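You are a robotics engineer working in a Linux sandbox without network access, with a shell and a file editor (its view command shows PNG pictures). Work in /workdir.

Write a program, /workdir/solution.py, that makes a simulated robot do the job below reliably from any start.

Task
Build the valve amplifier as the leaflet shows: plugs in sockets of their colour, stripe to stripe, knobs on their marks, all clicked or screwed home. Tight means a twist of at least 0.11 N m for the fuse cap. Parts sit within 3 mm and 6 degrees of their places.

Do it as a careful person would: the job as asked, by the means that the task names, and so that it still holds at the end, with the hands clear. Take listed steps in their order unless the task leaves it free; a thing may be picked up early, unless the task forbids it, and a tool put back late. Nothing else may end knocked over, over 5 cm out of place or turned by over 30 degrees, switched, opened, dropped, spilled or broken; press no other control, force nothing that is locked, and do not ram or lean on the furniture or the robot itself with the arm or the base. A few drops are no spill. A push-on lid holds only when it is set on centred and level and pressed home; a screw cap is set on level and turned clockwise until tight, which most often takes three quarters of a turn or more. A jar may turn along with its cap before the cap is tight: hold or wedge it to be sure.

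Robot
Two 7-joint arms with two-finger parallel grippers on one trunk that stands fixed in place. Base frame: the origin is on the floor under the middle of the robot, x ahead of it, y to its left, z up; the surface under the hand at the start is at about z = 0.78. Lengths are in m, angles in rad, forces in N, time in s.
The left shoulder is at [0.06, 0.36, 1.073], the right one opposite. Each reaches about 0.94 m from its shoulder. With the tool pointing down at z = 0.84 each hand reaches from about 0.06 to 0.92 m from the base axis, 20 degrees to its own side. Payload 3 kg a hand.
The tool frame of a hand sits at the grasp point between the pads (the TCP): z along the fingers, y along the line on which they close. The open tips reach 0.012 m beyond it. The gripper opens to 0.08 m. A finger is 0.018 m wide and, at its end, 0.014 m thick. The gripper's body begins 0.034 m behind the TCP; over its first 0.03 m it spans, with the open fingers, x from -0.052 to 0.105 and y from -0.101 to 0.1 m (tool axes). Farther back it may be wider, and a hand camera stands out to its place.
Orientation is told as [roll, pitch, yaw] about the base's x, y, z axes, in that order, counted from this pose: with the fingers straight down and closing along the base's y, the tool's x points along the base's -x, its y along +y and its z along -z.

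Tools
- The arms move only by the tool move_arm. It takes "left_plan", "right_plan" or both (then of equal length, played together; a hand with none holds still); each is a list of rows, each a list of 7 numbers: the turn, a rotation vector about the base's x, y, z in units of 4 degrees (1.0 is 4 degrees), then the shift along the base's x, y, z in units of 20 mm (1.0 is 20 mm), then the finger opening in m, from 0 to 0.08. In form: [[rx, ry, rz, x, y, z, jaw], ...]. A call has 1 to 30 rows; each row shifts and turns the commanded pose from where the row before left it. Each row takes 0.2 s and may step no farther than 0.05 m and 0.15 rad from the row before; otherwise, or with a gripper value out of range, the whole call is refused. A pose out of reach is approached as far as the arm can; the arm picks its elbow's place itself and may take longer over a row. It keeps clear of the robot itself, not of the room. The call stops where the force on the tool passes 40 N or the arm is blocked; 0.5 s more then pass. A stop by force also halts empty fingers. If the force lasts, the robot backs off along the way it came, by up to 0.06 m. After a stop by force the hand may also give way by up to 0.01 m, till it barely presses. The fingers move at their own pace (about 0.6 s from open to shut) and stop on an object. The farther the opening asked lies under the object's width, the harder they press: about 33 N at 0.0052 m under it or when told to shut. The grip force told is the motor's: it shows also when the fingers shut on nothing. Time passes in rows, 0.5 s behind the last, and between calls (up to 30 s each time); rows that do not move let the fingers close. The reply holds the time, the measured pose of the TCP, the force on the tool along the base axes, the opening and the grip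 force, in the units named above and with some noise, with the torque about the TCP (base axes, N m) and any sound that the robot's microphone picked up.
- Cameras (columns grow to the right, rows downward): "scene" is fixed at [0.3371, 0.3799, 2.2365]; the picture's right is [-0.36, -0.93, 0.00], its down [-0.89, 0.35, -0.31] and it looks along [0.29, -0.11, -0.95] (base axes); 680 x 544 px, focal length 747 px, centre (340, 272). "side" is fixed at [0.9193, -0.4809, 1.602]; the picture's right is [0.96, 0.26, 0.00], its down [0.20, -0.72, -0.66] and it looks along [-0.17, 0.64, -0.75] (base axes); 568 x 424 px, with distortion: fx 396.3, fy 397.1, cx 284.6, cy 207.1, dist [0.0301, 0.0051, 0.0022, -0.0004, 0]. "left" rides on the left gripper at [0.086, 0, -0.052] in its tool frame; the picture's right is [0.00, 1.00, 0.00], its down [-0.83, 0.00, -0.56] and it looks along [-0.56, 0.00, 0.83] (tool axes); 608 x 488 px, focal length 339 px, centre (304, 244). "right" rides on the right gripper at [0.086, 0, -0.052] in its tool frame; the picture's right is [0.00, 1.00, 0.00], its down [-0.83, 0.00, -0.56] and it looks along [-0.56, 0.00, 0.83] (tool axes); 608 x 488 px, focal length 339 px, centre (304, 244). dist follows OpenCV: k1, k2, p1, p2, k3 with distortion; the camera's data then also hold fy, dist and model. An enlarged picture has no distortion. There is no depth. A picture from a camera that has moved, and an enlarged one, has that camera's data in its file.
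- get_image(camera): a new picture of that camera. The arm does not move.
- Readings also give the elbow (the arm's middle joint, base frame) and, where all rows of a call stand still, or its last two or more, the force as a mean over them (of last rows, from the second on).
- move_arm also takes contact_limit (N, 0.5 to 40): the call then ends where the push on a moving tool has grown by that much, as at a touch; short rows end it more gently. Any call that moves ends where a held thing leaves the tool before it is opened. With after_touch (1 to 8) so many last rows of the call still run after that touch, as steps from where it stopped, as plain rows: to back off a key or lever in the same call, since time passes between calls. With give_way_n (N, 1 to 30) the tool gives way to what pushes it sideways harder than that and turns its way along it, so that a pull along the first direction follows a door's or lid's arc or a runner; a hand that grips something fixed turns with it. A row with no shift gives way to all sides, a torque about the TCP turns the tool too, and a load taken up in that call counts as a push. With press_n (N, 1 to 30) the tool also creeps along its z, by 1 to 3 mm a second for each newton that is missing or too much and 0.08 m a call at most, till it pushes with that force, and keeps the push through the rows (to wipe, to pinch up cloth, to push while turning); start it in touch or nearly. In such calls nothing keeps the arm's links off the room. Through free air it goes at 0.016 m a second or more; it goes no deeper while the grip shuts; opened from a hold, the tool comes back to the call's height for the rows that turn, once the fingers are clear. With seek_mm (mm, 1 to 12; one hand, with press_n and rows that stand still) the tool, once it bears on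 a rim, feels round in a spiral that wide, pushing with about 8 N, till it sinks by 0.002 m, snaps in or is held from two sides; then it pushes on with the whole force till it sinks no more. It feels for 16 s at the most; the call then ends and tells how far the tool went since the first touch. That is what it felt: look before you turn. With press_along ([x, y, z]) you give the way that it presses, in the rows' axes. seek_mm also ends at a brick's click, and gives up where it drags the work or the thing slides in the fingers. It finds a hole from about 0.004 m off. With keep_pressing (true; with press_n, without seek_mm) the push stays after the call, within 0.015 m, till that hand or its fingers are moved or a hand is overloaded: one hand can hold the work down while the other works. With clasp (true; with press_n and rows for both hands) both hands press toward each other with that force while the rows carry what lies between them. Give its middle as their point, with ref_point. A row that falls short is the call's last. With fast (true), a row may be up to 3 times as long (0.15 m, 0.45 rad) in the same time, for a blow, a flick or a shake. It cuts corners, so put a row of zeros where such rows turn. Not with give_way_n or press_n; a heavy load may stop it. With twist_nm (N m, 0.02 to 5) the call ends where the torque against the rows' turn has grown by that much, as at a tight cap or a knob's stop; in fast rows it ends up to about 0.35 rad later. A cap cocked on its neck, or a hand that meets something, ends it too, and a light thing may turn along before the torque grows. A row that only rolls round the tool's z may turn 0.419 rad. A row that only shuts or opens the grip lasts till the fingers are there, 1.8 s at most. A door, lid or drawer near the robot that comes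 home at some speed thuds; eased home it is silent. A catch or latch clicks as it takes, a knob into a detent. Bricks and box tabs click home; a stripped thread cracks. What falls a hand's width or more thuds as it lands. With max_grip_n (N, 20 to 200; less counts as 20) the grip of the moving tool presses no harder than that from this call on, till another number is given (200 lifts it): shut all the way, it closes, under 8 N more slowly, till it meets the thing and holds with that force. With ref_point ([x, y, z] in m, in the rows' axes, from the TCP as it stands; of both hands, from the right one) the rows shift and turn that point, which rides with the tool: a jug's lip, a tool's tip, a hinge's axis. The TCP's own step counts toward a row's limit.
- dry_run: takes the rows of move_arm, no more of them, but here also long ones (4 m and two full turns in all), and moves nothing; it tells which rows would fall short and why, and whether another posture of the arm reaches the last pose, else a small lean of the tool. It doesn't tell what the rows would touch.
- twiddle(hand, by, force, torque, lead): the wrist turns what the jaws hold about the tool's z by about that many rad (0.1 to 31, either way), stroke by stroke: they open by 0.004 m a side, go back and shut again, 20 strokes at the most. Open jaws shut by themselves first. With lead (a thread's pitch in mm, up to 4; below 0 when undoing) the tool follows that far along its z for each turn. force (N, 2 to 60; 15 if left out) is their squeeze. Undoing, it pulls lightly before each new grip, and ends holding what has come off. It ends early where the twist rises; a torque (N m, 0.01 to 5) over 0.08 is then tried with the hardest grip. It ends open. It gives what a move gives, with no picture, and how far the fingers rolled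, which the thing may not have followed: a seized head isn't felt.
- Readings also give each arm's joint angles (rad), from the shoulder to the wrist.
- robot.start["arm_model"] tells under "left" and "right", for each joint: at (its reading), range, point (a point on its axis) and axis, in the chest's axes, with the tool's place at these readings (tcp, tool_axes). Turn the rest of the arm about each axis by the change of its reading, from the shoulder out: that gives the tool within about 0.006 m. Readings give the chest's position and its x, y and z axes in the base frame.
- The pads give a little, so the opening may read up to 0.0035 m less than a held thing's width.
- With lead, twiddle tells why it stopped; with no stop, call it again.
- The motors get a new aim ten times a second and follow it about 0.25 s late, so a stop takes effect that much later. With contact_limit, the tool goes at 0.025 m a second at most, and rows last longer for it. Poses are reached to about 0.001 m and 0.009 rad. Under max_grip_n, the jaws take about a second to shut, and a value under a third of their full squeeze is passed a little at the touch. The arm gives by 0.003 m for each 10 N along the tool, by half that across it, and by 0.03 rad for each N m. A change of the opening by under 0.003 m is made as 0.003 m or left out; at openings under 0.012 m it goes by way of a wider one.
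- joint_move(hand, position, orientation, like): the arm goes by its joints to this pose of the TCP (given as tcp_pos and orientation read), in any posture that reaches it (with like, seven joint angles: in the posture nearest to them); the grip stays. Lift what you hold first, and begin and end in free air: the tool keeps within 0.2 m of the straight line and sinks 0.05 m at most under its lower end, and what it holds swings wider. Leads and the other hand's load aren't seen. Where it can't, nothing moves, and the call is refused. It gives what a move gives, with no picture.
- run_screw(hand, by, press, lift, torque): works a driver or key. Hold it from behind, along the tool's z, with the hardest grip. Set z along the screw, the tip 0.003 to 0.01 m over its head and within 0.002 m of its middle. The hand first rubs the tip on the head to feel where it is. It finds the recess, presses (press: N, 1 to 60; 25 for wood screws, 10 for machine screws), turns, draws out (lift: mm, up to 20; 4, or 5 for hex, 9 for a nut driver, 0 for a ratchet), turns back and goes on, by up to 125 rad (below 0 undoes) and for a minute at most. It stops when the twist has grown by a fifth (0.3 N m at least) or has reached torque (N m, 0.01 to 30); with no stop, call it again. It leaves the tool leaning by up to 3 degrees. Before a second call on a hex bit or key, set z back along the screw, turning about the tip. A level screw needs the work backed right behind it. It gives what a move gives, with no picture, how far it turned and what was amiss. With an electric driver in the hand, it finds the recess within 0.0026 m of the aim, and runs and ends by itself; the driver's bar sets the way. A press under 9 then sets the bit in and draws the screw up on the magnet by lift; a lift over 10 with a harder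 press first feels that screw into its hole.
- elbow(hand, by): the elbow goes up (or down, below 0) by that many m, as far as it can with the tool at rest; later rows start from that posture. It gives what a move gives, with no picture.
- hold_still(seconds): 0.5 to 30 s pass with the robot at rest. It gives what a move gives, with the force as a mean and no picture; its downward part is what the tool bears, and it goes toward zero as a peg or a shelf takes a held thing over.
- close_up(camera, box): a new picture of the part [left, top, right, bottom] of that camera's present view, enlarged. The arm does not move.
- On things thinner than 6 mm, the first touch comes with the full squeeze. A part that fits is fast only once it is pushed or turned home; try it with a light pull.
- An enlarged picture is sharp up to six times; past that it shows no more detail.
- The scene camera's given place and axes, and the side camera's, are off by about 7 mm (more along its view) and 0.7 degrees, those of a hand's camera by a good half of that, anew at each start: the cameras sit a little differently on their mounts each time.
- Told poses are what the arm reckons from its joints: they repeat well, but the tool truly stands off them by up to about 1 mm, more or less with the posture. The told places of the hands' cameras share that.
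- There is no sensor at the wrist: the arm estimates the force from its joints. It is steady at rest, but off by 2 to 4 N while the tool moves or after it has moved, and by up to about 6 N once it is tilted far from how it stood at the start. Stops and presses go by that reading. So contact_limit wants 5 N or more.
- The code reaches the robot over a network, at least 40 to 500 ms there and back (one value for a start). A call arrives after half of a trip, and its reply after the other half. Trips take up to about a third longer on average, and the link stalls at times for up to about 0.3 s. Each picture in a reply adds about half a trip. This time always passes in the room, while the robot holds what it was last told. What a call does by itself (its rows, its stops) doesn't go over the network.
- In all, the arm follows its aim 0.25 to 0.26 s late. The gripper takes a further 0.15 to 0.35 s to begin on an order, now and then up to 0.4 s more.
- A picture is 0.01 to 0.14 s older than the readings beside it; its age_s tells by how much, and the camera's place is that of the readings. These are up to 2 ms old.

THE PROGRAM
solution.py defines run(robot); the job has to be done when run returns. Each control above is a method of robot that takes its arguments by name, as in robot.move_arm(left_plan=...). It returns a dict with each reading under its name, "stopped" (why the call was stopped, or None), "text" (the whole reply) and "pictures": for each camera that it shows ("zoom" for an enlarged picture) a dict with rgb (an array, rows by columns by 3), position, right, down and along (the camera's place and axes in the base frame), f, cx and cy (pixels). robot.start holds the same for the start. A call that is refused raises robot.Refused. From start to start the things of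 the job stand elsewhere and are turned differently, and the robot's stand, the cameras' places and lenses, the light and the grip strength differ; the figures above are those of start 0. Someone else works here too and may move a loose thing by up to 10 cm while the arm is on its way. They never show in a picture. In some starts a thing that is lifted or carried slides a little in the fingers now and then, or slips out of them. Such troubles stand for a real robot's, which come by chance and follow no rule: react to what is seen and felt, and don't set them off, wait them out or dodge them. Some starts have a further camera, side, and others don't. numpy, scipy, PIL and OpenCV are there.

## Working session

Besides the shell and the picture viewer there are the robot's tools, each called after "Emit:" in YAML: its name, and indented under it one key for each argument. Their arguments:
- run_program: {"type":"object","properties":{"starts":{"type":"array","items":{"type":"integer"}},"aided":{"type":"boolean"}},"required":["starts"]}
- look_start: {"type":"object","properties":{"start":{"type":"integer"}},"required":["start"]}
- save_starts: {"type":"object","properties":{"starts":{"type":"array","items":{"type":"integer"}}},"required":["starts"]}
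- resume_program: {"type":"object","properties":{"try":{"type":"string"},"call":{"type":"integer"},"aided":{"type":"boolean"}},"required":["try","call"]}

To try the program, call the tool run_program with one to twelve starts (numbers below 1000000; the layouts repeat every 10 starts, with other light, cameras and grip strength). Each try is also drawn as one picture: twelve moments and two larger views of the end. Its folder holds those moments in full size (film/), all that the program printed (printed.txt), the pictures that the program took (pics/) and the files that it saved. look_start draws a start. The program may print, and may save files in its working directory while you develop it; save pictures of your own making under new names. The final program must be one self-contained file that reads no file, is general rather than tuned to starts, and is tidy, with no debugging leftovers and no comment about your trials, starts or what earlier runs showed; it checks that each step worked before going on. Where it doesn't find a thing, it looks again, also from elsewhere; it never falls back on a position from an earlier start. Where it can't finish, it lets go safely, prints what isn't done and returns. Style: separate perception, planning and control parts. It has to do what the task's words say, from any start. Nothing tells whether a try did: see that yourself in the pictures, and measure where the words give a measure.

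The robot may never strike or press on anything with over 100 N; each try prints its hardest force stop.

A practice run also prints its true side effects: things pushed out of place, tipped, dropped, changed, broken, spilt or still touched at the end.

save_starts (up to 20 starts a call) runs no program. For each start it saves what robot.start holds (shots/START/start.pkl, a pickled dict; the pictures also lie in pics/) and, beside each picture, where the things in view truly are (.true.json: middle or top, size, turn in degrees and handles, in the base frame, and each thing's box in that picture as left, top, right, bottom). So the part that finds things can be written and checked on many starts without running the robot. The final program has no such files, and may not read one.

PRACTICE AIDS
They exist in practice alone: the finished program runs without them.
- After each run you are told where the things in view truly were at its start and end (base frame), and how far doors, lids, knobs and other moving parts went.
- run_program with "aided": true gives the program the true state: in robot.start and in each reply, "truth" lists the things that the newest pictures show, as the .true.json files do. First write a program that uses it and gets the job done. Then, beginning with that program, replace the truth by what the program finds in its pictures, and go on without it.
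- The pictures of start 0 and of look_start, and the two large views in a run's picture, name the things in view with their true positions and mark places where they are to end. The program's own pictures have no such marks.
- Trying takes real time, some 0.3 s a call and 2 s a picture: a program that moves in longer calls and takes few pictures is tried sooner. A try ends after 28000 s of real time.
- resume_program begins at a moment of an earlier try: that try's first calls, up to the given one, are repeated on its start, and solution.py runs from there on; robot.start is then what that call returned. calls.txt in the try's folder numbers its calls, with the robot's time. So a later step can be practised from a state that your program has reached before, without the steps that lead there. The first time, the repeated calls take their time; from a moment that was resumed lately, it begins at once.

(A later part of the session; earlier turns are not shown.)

```bash
cd /workdir && ls -la . src dev && wc -l src/*.py
```

```text
.:
total 84
drwxr-xr-x  8 agent agent  4096 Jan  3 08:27 .
drwxr-xr-x 22 root  root   4096 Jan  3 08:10 ..
drwxr-xr-x  2 agent agent  4096 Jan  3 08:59 dev
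drwxr-xr-x  2 agent agent  4096 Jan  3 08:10 pics
drwxr-xr-x 25 agent agent  4096 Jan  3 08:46 runs
drwxr-xr-x 22 agent agent  4096 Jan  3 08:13 shots
-rw-r--r--  1 agent agent 45810 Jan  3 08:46 solution.py
drwxr-xr-x  2 agent agent  4096 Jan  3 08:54 src
drwxr-xr-x  3 agent agent  4096 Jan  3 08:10 start0

dev:
total 1648
drwxr-xr-x 2 agent agent    4096 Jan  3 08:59 .
drwxr-xr-x 8 agent agent    4096 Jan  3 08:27 ..
-rw-r--r-- 1 agent agent    2301 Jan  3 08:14 base.py
-rw-r--r-- 1 agent agent    2462 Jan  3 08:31 c1.py
-rw-r--r-- 1 agent agent    3388 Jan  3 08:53 col.py
-rw-r--r-- 1 agent agent 1552267 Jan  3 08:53 cols.pkl
-rw-r--r-- 1 agent agent     816 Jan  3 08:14 e1.py
-rw-r--r-- 1 agent agent    1170 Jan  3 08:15 e2.py
-rw-r--r-- 1 agent agent    1589 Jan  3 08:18 e3.py
-rw-r--r-- 1 agent agent     943 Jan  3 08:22 e4.py
-rw-r--r-- 1 agent agent     782 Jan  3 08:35 e5.py
-rw-r--r-- 1 agent agent    1844 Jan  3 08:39 e6.py
-rw-r--r-- 1 agent agent    1452 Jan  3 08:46 e7.py
-rw-r--r-- 1 agent agent    1202 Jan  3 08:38 h.py
-rw-r--r-- 1 agent agent    1193 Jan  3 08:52 lab.py
-rw-r--r-- 1 agent agent   49548 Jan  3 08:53 labels.pkl
-rw-r--r-- 1 agent agent    1626 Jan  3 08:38 lib.py
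-rw-r--r-- 1 agent agent     606 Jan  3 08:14 mont.py
-rw-r--r-- 1 agent agent    2832 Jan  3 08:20 off.py
-rw-r--r-- 1 agent agent     838 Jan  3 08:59 t_s2.py
-rw-r--r-- 1 agent agent    1068 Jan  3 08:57 t_search.py
-rw-r--r-- 1 agent agent    1287 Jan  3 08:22 x.py

src:
total 80
drwxr-xr-x 2 agent agent  4096 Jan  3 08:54 .
drwxr-xr-x 8 agent agent  4096 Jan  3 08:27 ..
-rw-r--r-- 1 agent agent  3600 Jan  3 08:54 00_head.py
-rw-r--r-- 1 agent agent 11052 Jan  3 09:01 10_kit.py
-rw-r--r-- 1 agent agent  7589 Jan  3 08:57 20_view.py
-rw-r--r-- 1 agent agent  5640 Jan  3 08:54 22_chassis.py
-rw-r--r-- 1 agent agent 11692 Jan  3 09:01 24_fit.py
-rw-r--r-- 1 agent agent  7038 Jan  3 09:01 26_search.py
-rw-r--r-- 1 agent agent  3879 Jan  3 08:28 30_reach.py
-rw-r--r-- 1 agent agent  6303 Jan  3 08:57 32_space.py
-rw-r--r-- 1 agent agent  5088 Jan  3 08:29 40_arm.py
  134 src/00_head.py
  235 src/10_kit.py
  150 src/20_view.py
  108 src/22_chassis.py
  221 src/24_fit.py
  135 src/26_search.py
   69 src/30_reach.py
  122 src/32_space.py
  115 src/40_arm.py
 1289 total
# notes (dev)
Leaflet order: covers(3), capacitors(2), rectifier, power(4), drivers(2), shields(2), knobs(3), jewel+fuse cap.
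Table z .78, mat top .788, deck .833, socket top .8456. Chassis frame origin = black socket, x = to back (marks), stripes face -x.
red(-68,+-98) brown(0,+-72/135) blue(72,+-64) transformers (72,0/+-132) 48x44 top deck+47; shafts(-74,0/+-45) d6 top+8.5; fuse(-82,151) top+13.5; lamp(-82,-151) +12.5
chassis (x .7336): y= L0 .1895, L1,2,8 .1395, L3 .04, L4,5 -.01, L6 .09, L9 .29, L7 (.7836,.04); rings at chassis+(-.131+.075i, .245+.075j)
```

```bash
cd /workdir && cat src/00_head.py src/10_kit.py
```

```text
"""Builds the valve amplifier kit in the order of its leaflet.

The file has five parts: geometry, the kit's dimensions, perception, planning and control.
Lengths are in metres and angles in radians; poses are given in the robot's base frame.
"""
import itertools
from dataclasses import dataclass, field
from functools import cache, cached_property, lru_cache

import cv2
import numpy as np
from scipy import ndimage
from scipy.linalg import block_diag
from scipy.optimize import least_squares
from scipy.spatial.transform import Rotation

# ======================================================================================
# Geometry
# ======================================================================================

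MM = 0.001
DEG = np.pi / 180
UP = np.array([0.0, 0.0, 1.0])
TOOL_DOWN = np.diag([-1.0, 1.0, -1.0])
HANDS = ("left", "right")


def unit(v):
    return v / np.maximum(np.linalg.norm(v, axis=-1, keepdims=True), 1e-12)


def dot(a, b):
    return np.sum(a * b, axis=-1)


def wrap(angle):
    return (angle + np.pi) % (2 * np.pi) - np.pi


def rotation(vector):
    return Rotation.from_rotvec(vector).as_matrix()


def rotation_vector(matrix):
    return Rotation.from_matrix(matrix).as_rotvec()


def rot_x(angle):
    return rotation(np.multiply.outer(angle, [1.0, 0.0, 0.0]))


def rot_y(angle):
    return rotation(np.multiply.outer(angle, [0.0, 1.0, 0.0]))


def rot_z(angle):
    return rotation(np.multiply.outer(angle, UP))


def heading(angle):
    """The level unit vector at this angle from the x axis."""
    angle = np.asarray(angle, float)
    return np.stack([np.cos(angle), np.sin(angle), np.zeros_like(angle)], axis=-1)


def bearing(v):
    return np.arctan2(v[..., 1], v[..., 0])


def swing(a, b):
    """The shortest rotation vector that takes the unit vector a to b."""
    axis = np.cross(a, b)
    return unit(axis) * np.arctan2(np.linalg.norm(axis, axis=-1), dot(a, b))[..., None]


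def level_distance(a, b):
    return np.linalg.norm((np.asarray(a) - b)[..., :2], axis=-1)


class Pose:
    """A position p with axes R, or an array of them."""

    def __init__(self, p=(0.0, 0.0, 0.0), R=np.eye(3)):
        self.p = np.asarray(p, float)
        self.R = np.asarray(R, float)

    def __matmul__(self, other):
        return Pose(self.p + (self.R @ other.p[..., None])[..., 0], self.R @ other.R)

    def __getitem__(self, index):
        return Pose(self.p[index], self.R[index])

    def __len__(self):
        return len(self.p)

    @staticmethod
    def stack(poses):
        return Pose(np.concatenate([q.p.reshape(-1, 3) for q in poses]),
                    np.concatenate([q.R.reshape(-1, 3, 3) for q in poses]))

    @property
    def axis(self):
        return self.R[..., 2]

    @property
    def yaw(self):
        return bearing(self.R[..., 0])

    @property
    def lean(self):
        return np.arccos(np.clip(self.R[..., 2, 2], -1, 1))

    def inverse(self):
        back = np.swapaxes(self.R, -1, -2)
        return Pose(-(back @ self.p[..., None])[..., 0], back)

    def apply(self, points):
        points = np.asarray(points, float)
        if points.ndim == 1:
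            return self.p + self.R @ points
        return points @ np.swapaxes(self.R, -1, -2) + self.p[..., None, :]

    def shifted(self, by):
        p = self.p + by
        return Pose(p, np.broadcast_to(self.R, p.shape + (3,)))

    def raised(self, by):
        return self.shifted(np.multiply.outer(by, UP))

    def turned(self, vector, about):
        turn = rotation(vector)
        return Pose(about + turn @ (self.p - about), turn @ self.R)


# ======================================================================================
# The kit
#
# The chassis frame lies on the deck under the black socket, x toward the transformers.
# A part's frame lies in the face that it sits on; at home its axes are the chassis's, so
# a plug's stripe is on its -x side and a knob's pointer on its +x side.
# ======================================================================================

TABLE_HEIGHT = 0.78
MAT_THICKNESS = 8 * MM
DECK_HEIGHT = 46 * MM
SOCKET_HEIGHT = 12 * MM
RING_HEIGHT = 13 * MM
PLUG_RADIUS = 15.5 * MM
PLUG_HEIGHT = 18.5 * MM


def spaced(low, high, step):
    return np.linspace(low, high, int(np.ceil(np.max(np.abs(np.subtract(high, low))) / step)) + 1)


def inner_ticks(low, high, step):
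    ticks = spaced(low, high, step)
    return (ticks[1:] + ticks[:-1]) / 2


def exposed(shape, points, eye):
    """Which points on a shape's skin it does not hide from the eye."""
    along = np.array([1, 2, *range(4, 80, 4)])[:, None, None] * MM
    return ~shape.holds(points + along * unit(eye - points), -0.2 * MM).any(axis=0)


class Turned:
    """A solid of revolution about z, from (z, radius) pairs in millimetres; its rims show as edges."""

    def __init__(self, *profile, rims=(), bore=-np.inf):
        self.profile, self.rims, self.bore = np.array(profile) * MM, np.array(rims) * MM, bore * MM
        self.bottom, self.top = self.profile[[0, -1], 0]
        self.hollow = bore > 0
        self.radius = self.profile[:, 1].max()
        self.hull = np.concatenate([r * heading(np.arange(16) * np.pi / 8) + z * UP for z, r in self.profile])

    def radius_at(self, z):
        return np.interp(z, *self.profile.T, left=0, right=0)

    def holds(self, points, margin=0.0):
        r, z = np.hypot(points[..., 0], points[..., 1]), points[..., 2]
        radius = self.radius_at(np.clip(z, self.bottom + 1e-6, self.top - 1e-6))
        return (r < radius + margin) & (r > self.bore - margin) & (z > self.bottom - margin) & (z < self.top + margin)

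    def surface(self, step):
        corners = [(self.bottom, 0), *self.profile, (self.top, 0)]
        circles = np.concatenate([spaced(a, b, step)[1:] for a, b in zip(corners, corners[1:])])
        return np.concatenate([r * heading(spaced(0, 2 * np.pi, step / max(r, step))) + z * UP for z, r in circles])

    def outline(self, eye, step):
        """Points on the edges that are seen from the eye, and the edges' directions."""
        points, tangents = [], []
        for (z0, r0), (z1, r1) in zip(self.profile, self.profile[1:]):
            if z1 - z0 < step:
                continue
            slope, heights = (r1 - r0) / (z1 - z0), inner_ticks(0, z1 - z0, step)[:, None]
            cosine = (r0 + slope * (eye[2] - z0)) / max(np.hypot(*eye[:2]), 1e-6)
            for side in (-1, 1) if abs(cosine) < 0.95 else ():
                outward = heading(bearing(eye) + side * np.arccos(cosine))
                points.append(r0 * outward + z0 * UP + heights * (slope * outward + UP))
                tangents.append(np.ones_like(heights) * unit(slope * outward + UP))
        for z, r in self.rims:
            outward = heading(inner_ticks(0, 2 * np.pi, step / r))
            skin = self.radius_at(np.array([z - 1e-5, z + 1e-5])).min()
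            outward = outward[exposed(self, max(r, skin) * outward + z * UP, eye)]
            points.append(r * outward + z * UP)
            tangents.append(np.cross(UP, outward))
        return np.concatenate(points), np.concatenate(tangents)


class Block:
    """A box, from its x, y and z ranges in millimetres."""

    hollow = False

    def __init__(self, *ranges):
        self.low, self.high = np.array(ranges).T * MM
        self.bottom, self.top = self.low[2], self.high[2]
        self.radius = np.linalg.norm((self.high - self.low)[:2]) / 2
        self.hull = self.surface(60 * MM)

    def holds(self, points, margin=0.0):
        return np.all((points > self.low - margin) & (points < self.high + margin), axis=-1)

    def surface(self, step):
        faces = []
        for axis in range(3):
            ticks = [spaced(a, b, step) if k != axis else [a, b] for k, (a, b) in enumerate(zip(self.low, self.high))]
            faces.append(np.stack(np.meshgrid(*ticks), axis=-1).reshape(-1, 3))
        return np.concatenate(faces)

    def outline(self, eye, step):
        """Points on the edges that are seen from the eye, and the edges' directions."""
        points, tangents = [], []
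        for axis in range(3):
            ticks = [inner_ticks(a, b, step) if k == axis else [a, b] for k, (a, b) in enumerate(zip(self.low, self.high))]
            points.append(np.stack(np.meshgrid(*ticks), axis=-1).reshape(-1, 3))
            tangents.append(np.tile(np.eye(3)[axis], (len(points[-1]), 1)))
        points, tangents = np.concatenate(points), np.concatenate(tangents)
        seen = exposed(self, points, eye)
        return points[seen], tangents[seen]


def rod(bottom, top, radius, bore=-np.inf):
    return Turned((bottom, radius), (top, radius), bore=bore)


@dataclass
class Mark:
    """A line that tells how a part is turned."""
    ends: np.ndarray            # as (z, radius)
    bearing: float
    width: float
    contrast: int               # 1 for a bright line, -1 for a dark one


STRIPE = Mark(np.array([(3, 15.9), (16, 15.9)]) * MM, np.pi, 3 * MM, 1)
POINTER = Mark(np.array([(19.5, 4.5), (19.5, 9.5)]) * MM, 0.0, 2 * MM, -1)


@dataclass(eq=False)
class Kind:
    """A sort of part. Its lengths are given in millimetres."""
    name: str
    shape: object
    looks: list                 # pairs of a material and a solid that shows it from every side
    seats: tuple = ()           # where such parts go, in the chassis frame
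    symmetry: int = 0           # ways round that it fits; 0 for any
    fastening: str = "rest"     # "rest", "snap" or "screw"
    lead_in: float = 0          # height over its seat at which it meets its counterpart
    grip_heights: tuple = ()    # where the pads may hold it while it stands
    mark: Mark = None

    def __post_init__(self):
        self.seats, self.grip_heights = np.array(self.seats) * MM, np.array(self.grip_heights) * MM
        self.lead_in *= MM
        self.plug = self.mark is STRIPE
        self.middle = UP * (self.shape.bottom + self.shape.top) / 2
        self.size = np.linalg.norm(self.shape.hull - self.middle, axis=1).max()


def plug(name, body, rims, looks, places, grip_heights):
    base = [(-11, 2.5), (-9, 4), (0, 4), (0, 15.5), (18.5, 15.5)]
    shape = Turned(*base, *body, rims=[*base[-2:], *rims])
    return Kind(name, shape, looks, [(x, y, SOCKET_HEIGHT / MM) for x, y in places], 1, "snap", 11, grip_heights, STRIPE)


PLUG_BASE, CAN, CAN_TOP = rod(0, 18.5, 15.5), rod(0, 70, 15.5), rod(68.5, 73, 13)
COVER = Kind(
    "transformer cover", Block((-29, 29), (-27, 27), (0, 52)), [("black", Block((-29, 29), (-27, 27), (0, 52)))],
    [(72, y, 0) for y in (0, -132, 132)], 2, "rest", 48, (40, 34))
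CAPACITOR = plug(
    "capacitor can", [(70, 15.5), (71, 13)], [(70, 15.5), (71, 13)], [("blue", CAN)],
    [(72, -64), (72, 64)], (60, 54))
RECTIFIER = plug(
    "rectifier valve", [(18.5, 14.5), (56.5, 21), (76, 15), (89, 13.5), (95, 3)], [(28.3, 13), (75, 13)],
    [("black", PLUG_BASE), ("glass", Turned((18.5, 14.5), (56.5, 21), (89, 13), (95, 3)))], [(0, 0)], (83,))
POWER = plug(
    "power valve", [(18.5, 14.5), (85, 14.5), (92.5, 9.5), (95, 3)], [(28.3, 13), (75, 13)],
    [("brown", PLUG_BASE), ("glass", Turned((18.5, 14.5), (87, 14.5), (95, 5)))], [(0, y) for y in (-135, -72, 72, 135)], (78, 72))
DRIVER = plug(
    "driver valve", [(18.5, 14), (53.5, 14), (60, 10), (63, 3)], [(28, 12.5), (43, 12.5)],
    [("red", PLUG_BASE), ("glass", Turned((18.5, 14), (55, 14), (63, 5)))], [(-68, -98), (-68, 98)], (47, 42))
SHIELD = Kind(
    "valve shield", Turned((0, 19), (56, 19), rims=[(z, r) for z in (0, 56) for r in (16.5, 19)]),
    [("metal", rod(54.5, 57, 19, bore=16.5))], [(-68, -98, 0), (-68, 98, 0)], 0, "rest", 76, (47,))
KNOB = Kind(
    "control knob", Turned((0, 12.2), (9, 12.2), (9, 11.2), (19, 11.2), rims=[(0, 12.2), (8.5, 12.2), (19, 10.8)]),
    [("cream", Turned((0, 12.2), (19, 11)))], [(-74, y, 1) for y in (0, -45, 45)], 1, "snap", 8, (14, 16, 18), POINTER)
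JEWEL = Kind(
    "pilot jewel", Turned((0, 10.2), (9, 10.2), (13, 9.3), (15.5, 4), rims=[(0, 10.2), (8.7, 10.1), (13, 9.2)]),
    [("green", Turned((0, 10.2), (13.5, 9.7)))], [(-82, -151, 3)], 0, "snap", 10, (11, 12.5, 14, 15.5))
FUSE_CAP = Kind(
    "fuse cap", Turned((0, 12.7), (20, 12.7), rims=[(0, 12.7), (8.7, 12.6), (19.7, 12.4)]),
    [("black", rod(0, 20, 12.7))], [(-82, 151, 4.7)], 0, "screw", 9, (16, 19))
LEAFLET = (COVER, CAPACITOR, RECTIFIER, POWER, DRIVER, SHIELD, KNOB, JEWEL, FUSE_CAP)

RING = Kind("stand ring", Turned((0, 18), (13, 18), rims=[(0, 18), (12.7, 18), (12.7, 11.7)]),
            [("wood", rod(11, 13, 17, bore=13))])
CHASSIS_BODY = Block((-113, 105), (-177, 177), (-DECK_HEIGHT / MM, 0))
CHASSIS_SOLIDS = (
    [(CHASSIS_BODY, np.zeros(3))]
    + [(Block((-113, 105), (-4.5, 4.5), (0, 2)), np.array([0, side * 172.5, 0]) * MM) for side in (-1, 1)]
    + [(Block((-24, 24), (-22, 22), (0, 48)), seat) for seat in COVER.seats]
    + [(Turned((-12, 15.5), (0, 15.5)), seat) for kind in LEAFLET if kind.plug for seat in kind.seats]
    + [(Turned((-1, 3), (8, 3)), seat) for seat in KNOB.seats]
    + [(Turned((-4, 11), (0, 11), (0, 6), (10, 6)), kind.seats[0]) for kind in (JEWEL, FUSE_CAP)])
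MAT = Block((-205, 197), (-450, 450), (-(DECK_HEIGHT + MAT_THICKNESS) / MM, -DECK_HEIGHT / MM))


@dataclass(eq=False)
class Part:
    kind: Kind
    pose: Pose
    score: float = 0.0      # how well it fitted the pictures
    seat: int = None        # the seat that it has been built into
    marked: bool = False    # whether its stripe or pointer has been seen

    @property
    def middle(self):
        return self.pose.apply(self.kind.middle)

    @property
    def standing(self):
        return self.pose.lean < 30 * DEG


PAD_AHEAD = 3.4 * MM        # from the TCP to the middle of the pads
CAMERA_MOUNT = Pose([0.087, 0.0, -0.053], rot_y(-34.2 * DEG) @ rot_z(np.pi / 2))


def finger_solids(opening):
    """The two fingers as blocks in the tool frame."""
    steps = [((-9, 9), (0, 14.5), (-5, 12)), ((-9.5, 9.5), (8, 19), (-12, -5)),
             ((-10, 10), (11, 23), (-19, -12)), ((-10.5, 10.5), (10, 26), (-34, -19))]
    return [(Block(*ranges), Pose(R=rot_z(turn)) @ Pose([0, opening / 2, 0]))
            for ranges in steps for turn in (0, np.pi)]


HAND_SOLIDS = [
    (Block((-21, 21), (-101, 101), (-48, -34)), Pose()),
    (Block((-25, 25), (-103, 103), (-66, -48)), Pose()),
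    (Block((-31, 31), (-104, 104), (-105, -66)), Pose()),
    (Block((-52, -25), (-16, 16), (-82, -45)), Pose()),
    (Block((-15, 15), (-13, 13), (-12, 12)), Pose([0.088, 0, -0.066], CAMERA_MOUNT.R)),
    (Block((-32, 32), (-6, 6), (-6, 6)), Pose([0.056, 0, -0.083], rot_y(-20 * DEG))),
    (Turned((-290, 48), (-100, 45)), Pose())]
```

```bash
cd /workdir && cat src/20_view.py src/22_chassis.py
```

```text
# ======================================================================================
# Perception
# ======================================================================================

# For each material, how much its hue varies and its usual shades, dark to bright, where the deck is grey.
MATERIALS = {
    "mat": (0.07, (4, 7, 3), (8, 13, 6), (27, 38, 25), (80, 103, 83)),
    "wood": (0.06, (36, 21, 7), (70, 48, 26), (140, 105, 68), (205, 173, 133)),
    "black": (0.07, (3, 3, 2), (9, 8, 6), (32, 30, 29)),
    "glass": (0.07, (27, 26, 23), (54, 52, 49), (110, 107, 105)),
    "metal": (0.06, (75, 69, 62), (104, 98, 96), (220, 225, 245)),
    "cream": (0.05, (60, 50, 30), (138, 122, 90), (200, 188, 154), (228, 222, 200)),
    "brown": (0.13, (12, 3, 1), (37, 10, 4), (60, 24, 10), (90, 52, 42)),
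    "red": (0.15, (30, 3, 2), (85, 10, 6), (144, 34, 26), (180, 75, 68)),
    "blue": (0.13, (4, 6, 16), (10, 24, 55), (41, 61, 110), (85, 102, 150)),
    "green": (0.2, (2, 18, 2), (10, 52, 13), (24, 72, 28), (45, 130, 55))}
SHADE_LOW, SHADE_STEP, SHADE_COUNT = np.array([1.7, -1.6, -1.5]), np.array([0.15, 0.025, 0.03]), (27, 148, 87)


def shade(rgb):
    """Logarithmic brightness, redness and blueness."""
    red, green, blue = np.log(np.moveaxis(rgb, -1, 0) + 6)
    return np.stack([(red + green + blue) / 3, red - green, blue - green], axis=-1)


@cache
def likeness_tables():
    """For each material and shade, from 0 to 255, how likely it is against the likeliest material."""
    ticks = [low + step * np.arange(count) for low, step, count in zip(SHADE_LOW, SHADE_STEP, SHADE_COUNT)]
    chances = np.zeros((len(MATERIALS), *SHADE_COUNT), np.float32)
    for chance, (variation, *shades) in zip(chances, MATERIALS.values()):
        shades = shade(np.array(shades, float))
        for usual in np.linspace(shades[:-1], shades[1:], 5).reshape(-1, 3):
            hue = variation + 0.03 * max(3.2 - usual[0], 0)
            terms = [((t - u) / w) ** 2 for t, u, w in zip(ticks, usual, (0.35, hue, 1.2 * hue))]
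            np.maximum(chance, np.exp(-0.5 * np.minimum(sum(np.ix_(*terms)), 60)), out=chance)
    tables = 255 * (chances / (chances.max(axis=0) + 0.01)) ** 0.7
    return dict(zip(MATERIALS, tables.astype(np.uint8).reshape(len(MATERIALS), -1)))


class View:
    """A picture with its camera. The mount error is a shift and a turn in the camera's axes."""

    def __init__(self, picture, mount_error=np.zeros(6), white=np.ones(3), tool=None, opening=None):
        self.rgb = np.ascontiguousarray(picture["rgb"])
        left, _, right = np.linalg.svd(np.column_stack([picture[k] for k in ("right", "down", "along")]))
        self.told = Pose(picture["position"], left @ right)
        self.focal = float(picture["f"])
        self.centre = np.array([picture["cx"], picture["cy"]], float) - 0.5
        self.size = np.array(self.rgb.shape[1::-1])
        self.white, self.tool, self.opening = white, tool, opening
        self.likenesses = {}
        self.remount(mount_error)

    def remount(self, error):
        self.camera = self.told @ Pose(error[:3], rotation(error[3:6]))
        return self

    def project(self, points):
        local = (points - self.camera.p) @ self.camera.R
        return local[..., :2] / np.maximum(local[..., 2:], 1e-3) * self.focal + self.centre

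    def rays(self, pixels):
        flat = (np.asarray(pixels, float) - self.centre) / self.focal
        return np.concatenate([flat, np.ones_like(flat[..., :1])], axis=-1) @ self.camera.R.T

    def at_height(self, pixels, z):
        rays = self.rays(pixels)
        return self.camera.p + rays * (z - self.camera.p[2]) / np.minimum(rays[..., 2:], -1e-3)

    def pixel_size(self, point):
        return abs((point - self.camera.p) @ self.camera.axis) / self.focal

    def contains(self, points, border=2):
        pixels = self.project(points)
        return np.all((pixels >= border) & (pixels < self.size - 1 - border), axis=-1)

    def sample(self, image, points):
        return sample(image, self.project(points))

    @cached_property
    def tones(self):
        """Logarithmic brightness and two hues, weighted so that shadows count for little."""
        mix = np.array([[0.33, 0.33, 0.33], [1.5, -1.5, 0.0], [-0.6, -0.6, 1.2]], np.float32)
        return np.log(cv2.GaussianBlur(self.rgb.astype(np.float32), (0, 0), 0.7) + 14) @ mix.T

    @cached_property
    def shades(self):
        """Each pixel's place in the tables of likeness."""
        rgb = self.rgb.astype(np.float32)
        sharp, soft = (cv2.GaussianBlur(rgb, (0, 0), blur) for blur in (0.8, 2.0))
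        rgb = np.where(soft.max(axis=2, keepdims=True) < 25, soft, sharp) / self.white.astype(np.float32)
        index = np.rint((shade(rgb) - SHADE_LOW) / SHADE_STEP).astype(np.int32)
        return np.ravel_multi_index(np.moveaxis(index, 2, 0), SHADE_COUNT, mode="clip").astype(np.int32)

    def likeness(self, material):
        if material not in self.likenesses:
            self.likenesses[material] = likeness_tables()[material][self.shades]
        return self.likenesses[material]

    def covered(self, solids, margin):
        """A mask of the pixels that these convex solids cover."""
        mask = np.zeros(self.rgb.shape[:2], np.uint8)
        for shape, pose in solids:
            points = pose.apply(shape.hull)
            points = points[(points - self.camera.p) @ self.camera.axis > 0.02]
            if len(points) > 2:
                hull = cv2.convexHull(np.rint(self.project(points)).astype(np.int32))
                cv2.fillConvexPoly(mask, hull, 1)
                cv2.polylines(mask, [hull], True, 1, 1 + int(2 * margin / self.pixel_size(points.mean(axis=0))))
        return mask

    @cached_property
    def fingers(self):
        solids = [] if self.tool is None else finger_solids(self.opening)
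        return self.covered([(shape, self.tool @ pose) for shape, pose in solids], 2 * MM)

    def shows(self, points, space=None):
        """Which points are in the picture and hidden neither by the fingers nor by what fills the space."""
        seen = self.contains(points, 4) & (self.sample(self.fingers, points) == 0)
        return seen if space is None else seen & space.in_sight(self.camera.p, points)

    def patch(self, image, frame, half, step):
        """The image as it lies on the xy plane of a frame: rows run along x, columns along y."""
        ticks = np.arange(-round(half / step), round(half / step) + 1) * step
        points = frame.p + ticks[:, None, None] * frame.R[:, 0] + ticks[None, :, None] * frame.R[:, 1]
        return self.sample(image, points)


def sample(image, pixels):
    """Interpolates an image at an array of (column, row) places."""
    shape = pixels.shape[:-1]
    if pixels.size == 0:
        return np.zeros(shape + image.shape[2:], image.dtype)
    grid = np.clip(pixels, -1e4, 1e4).astype(np.float32).reshape(-1, shape[-1] if shape else 1, 2)
    values = cv2.remap(image, grid, None, cv2.INTER_LINEAR, borderMode=cv2.BORDER_REPLICATE)
    return values.reshape(shape + image.shape[2:])


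def blobs(mask, least_area):
    """The middles (column, row) and areas of the connected regions of a mask."""
    _, _, stats, middles = cv2.connectedComponentsWithStats(mask.astype(np.uint8))
    return [(m, s[cv2.CC_STAT_AREA]) for m, s in zip(middles[1:], stats[1:]) if s[cv2.CC_STAT_AREA] >= least_area]


def peak_offset(before, at, after):
    """Where the parabola through three equally spaced values peaks."""
    return np.clip(0.5 * (before - after) / np.minimum(before + after - 2 * at, -1e-9), -1, 1)


# ---- The chassis, which also serves to calibrate the cameras -------------------------

def spot_chassis(view):
    """A rough chassis pose from the pattern of its red and blue sockets, or None."""
    rgb = cv2.GaussianBlur(view.rgb.astype(np.float32), (0, 0), 1.0) + 6
    red = rgb[..., 0] > 2.8 * np.maximum(rgb[..., 1], rgb[..., 2])
    blue = (rgb[..., 2] > 1.8 * rgb[..., 0]) & (rgb[..., 2] > 1.25 * rgb[..., 1])
    height = TABLE_HEIGHT + MAT_THICKNESS + DECK_HEIGHT + SOCKET_HEIGHT
    found = []
    for mask in (red, blue):
        closed = cv2.morphologyEx(mask.astype(np.uint8), cv2.MORPH_CLOSE, np.ones((5, 5), np.uint8))
        found.append(np.array([view.at_height(middle, height) for middle, _ in blobs(closed, 25)]))
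    reds, blues = found
    best, least = None, 20 * MM
    if len(reds) < 2 or len(blues) < 2:
        return None
    for a, b in itertools.permutations(reds, 2):
        pose = Pose((a + b) / 2, rot_z(bearing(a - b) - np.pi / 2)) @ Pose(-np.mean(DRIVER.seats, axis=0))
        misfit = sum(level_distance(seen, pose.apply(seat)).min()
                     for kind, seen in ((DRIVER, reds), (CAPACITOR, blues)) for seat in kind.seats) / 2
        if misfit < least:
            best, least = pose, misfit
    return best


class Landmark:
    """A flat pattern on the chassis, drawn by a function of x and y."""

    STEP = 0.3 * MM

    def __init__(self, places, half, brightness, valid):
        self.places = [np.array(place) for place in places]
        self.half = half
        count = 2 * round(half / self.STEP) + 1
        x, y = np.meshgrid(*[(np.arange(4 * count) - (4 * count - 1) / 2) * self.STEP / 4] * 2, indexing="ij")
        drawing = cv2.resize(brightness(x, y).astype(np.float32), (count, count), interpolation=cv2.INTER_AREA)
        self.pattern = cv2.GaussianBlur(drawing, (0, 0), 1.2)
        self.mask = cv2.resize(valid(x, y).astype(np.float32), (count, count), interpolation=cv2.INTER_NEAREST)

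    def match(self, view, brightness, frame, reach):
        """The pixel of the pattern that is expected at this frame, or None."""
        if not view.contains(frame.p, self.half / view.pixel_size(frame.p)):
            return None
        patch = view.patch(brightness, frame, self.half + reach, self.STEP)
        fit = np.nan_to_num(cv2.matchTemplate(patch, self.pattern, cv2.TM_CCOEFF_NORMED, mask=self.mask), 0, 0, 0, 0)
        i, j = np.unravel_index(np.argmax(fit), fit.shape)
        if not (0.8 < fit[i, j] < 1.01 and 0 < min(i, j) and max(i, j) < len(fit) - 1):
            return None
        offset = np.array([i + peak_offset(*fit[i - 1:i + 2, j]), j + peak_offset(*fit[i, j - 1:j + 2])])
        return view.project(frame.p + frame.R[:, :2] @ (offset - (len(fit) - 1) / 2) * self.STEP)


def socket_face(x, y):
    keyhole = (np.hypot(x, y) < 4.4 * MM) | ((abs(y) < 1.7 * MM) & (x < 0) & (x > -7 * MM))
    pins = heading((np.arange(8) + 0.5) * np.pi / 4) * 9.5 * MM
    pinholes = np.any([np.hypot(x - px, y - py) < 1.3 * MM for px, py, _ in pins], axis=0)
    return 1.0 - keyhole - 0.85 * pinholes


SOCKET_FACES = Landmark(
    [seat for kind in (DRIVER, POWER, CAPACITOR) for seat in kind.seats], 14 * MM, socket_face,
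    lambda x, y: (np.hypot(x, y) < 13.5 * MM) & ~((abs(y) < 3 * MM) & (x < -10 * MM)))
KNOB_MARKS = Landmark(
    [(-56.5 * MM, seat[1], 0.0) for seat in KNOB.seats], 6 * MM,
    lambda x, y: (abs(x) < 3.5 * MM) & (abs(y) < 0.8 * MM), lambda x, y: abs(y) < 3.5 * MM)


def sight_landmarks(view, chassis, reach, landmarks=(SOCKET_FACES, KNOB_MARKS)):
    """Pairs of a point in the chassis frame and the pixel where the view shows it."""
    brightness = view.rgb.max(axis=2).astype(np.float32)
    pairs = [(place, mark.match(view, brightness, chassis @ Pose(place), reach))
             for mark in landmarks for place in mark.places]
    return [(place, pixel) for place, pixel in pairs if pixel is not None]


def calibrate(views, chassis, spread):
    """Fits a camera's mount error and the chassis pose to views of the chassis.

    spread holds the expected errors of the mount's shift and turn and of the chassis's.
    Returns the mount error, the chassis pose and the number of views that took part.
    """
    def placed(x):
        return Pose(chassis.p + x[6:9], rot_z(x[9]) @ chassis.R)

    def misfit(x):
        parts = [x / prior]
        for view, places, pixels in seen:
            scale = view.pixel_size(chassis.p) / (0.4 * MM)
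            parts.append(((view.remount(x).project(placed(x).apply(places)) - pixels) * scale).ravel())
        return np.concatenate(parts)

    prior = np.repeat(spread, [3, 3, 3, 1])
    solution, seen = np.zeros(10), []
    for reach, landmarks in ((22 * MM, [SOCKET_FACES]), (4 * MM, [SOCKET_FACES, KNOB_MARKS])):
        pairs = [sight_landmarks(view.remount(solution), placed(solution), reach, landmarks) for view in views]
        seen = [(view, *map(np.array, zip(*found))) for view, found in zip(views, pairs) if len(found) >= 3]
        solution = least_squares(misfit, solution, x_scale=prior).x
        solution = least_squares(misfit, solution, x_scale=prior, loss="soft_l1", f_scale=2.0).x
    return solution[:6], placed(solution), len(seen)


def deck_colour(views, chassis):
    """The colour that the grey deck has in these views, at a mean of 1."""
    points = chassis.apply(np.array([(x, y, 0) for x in (-100, -35, 30) for y in (-110, -36, 36, 110)]) * MM)
    colours = np.concatenate([view.sample(cv2.blur(view.rgb, (5, 5)), points[view.shows(points)]) for view in views])
    return np.median(colours / (colours.mean(axis=1, keepdims=True) + 1e-3), axis=0)
```

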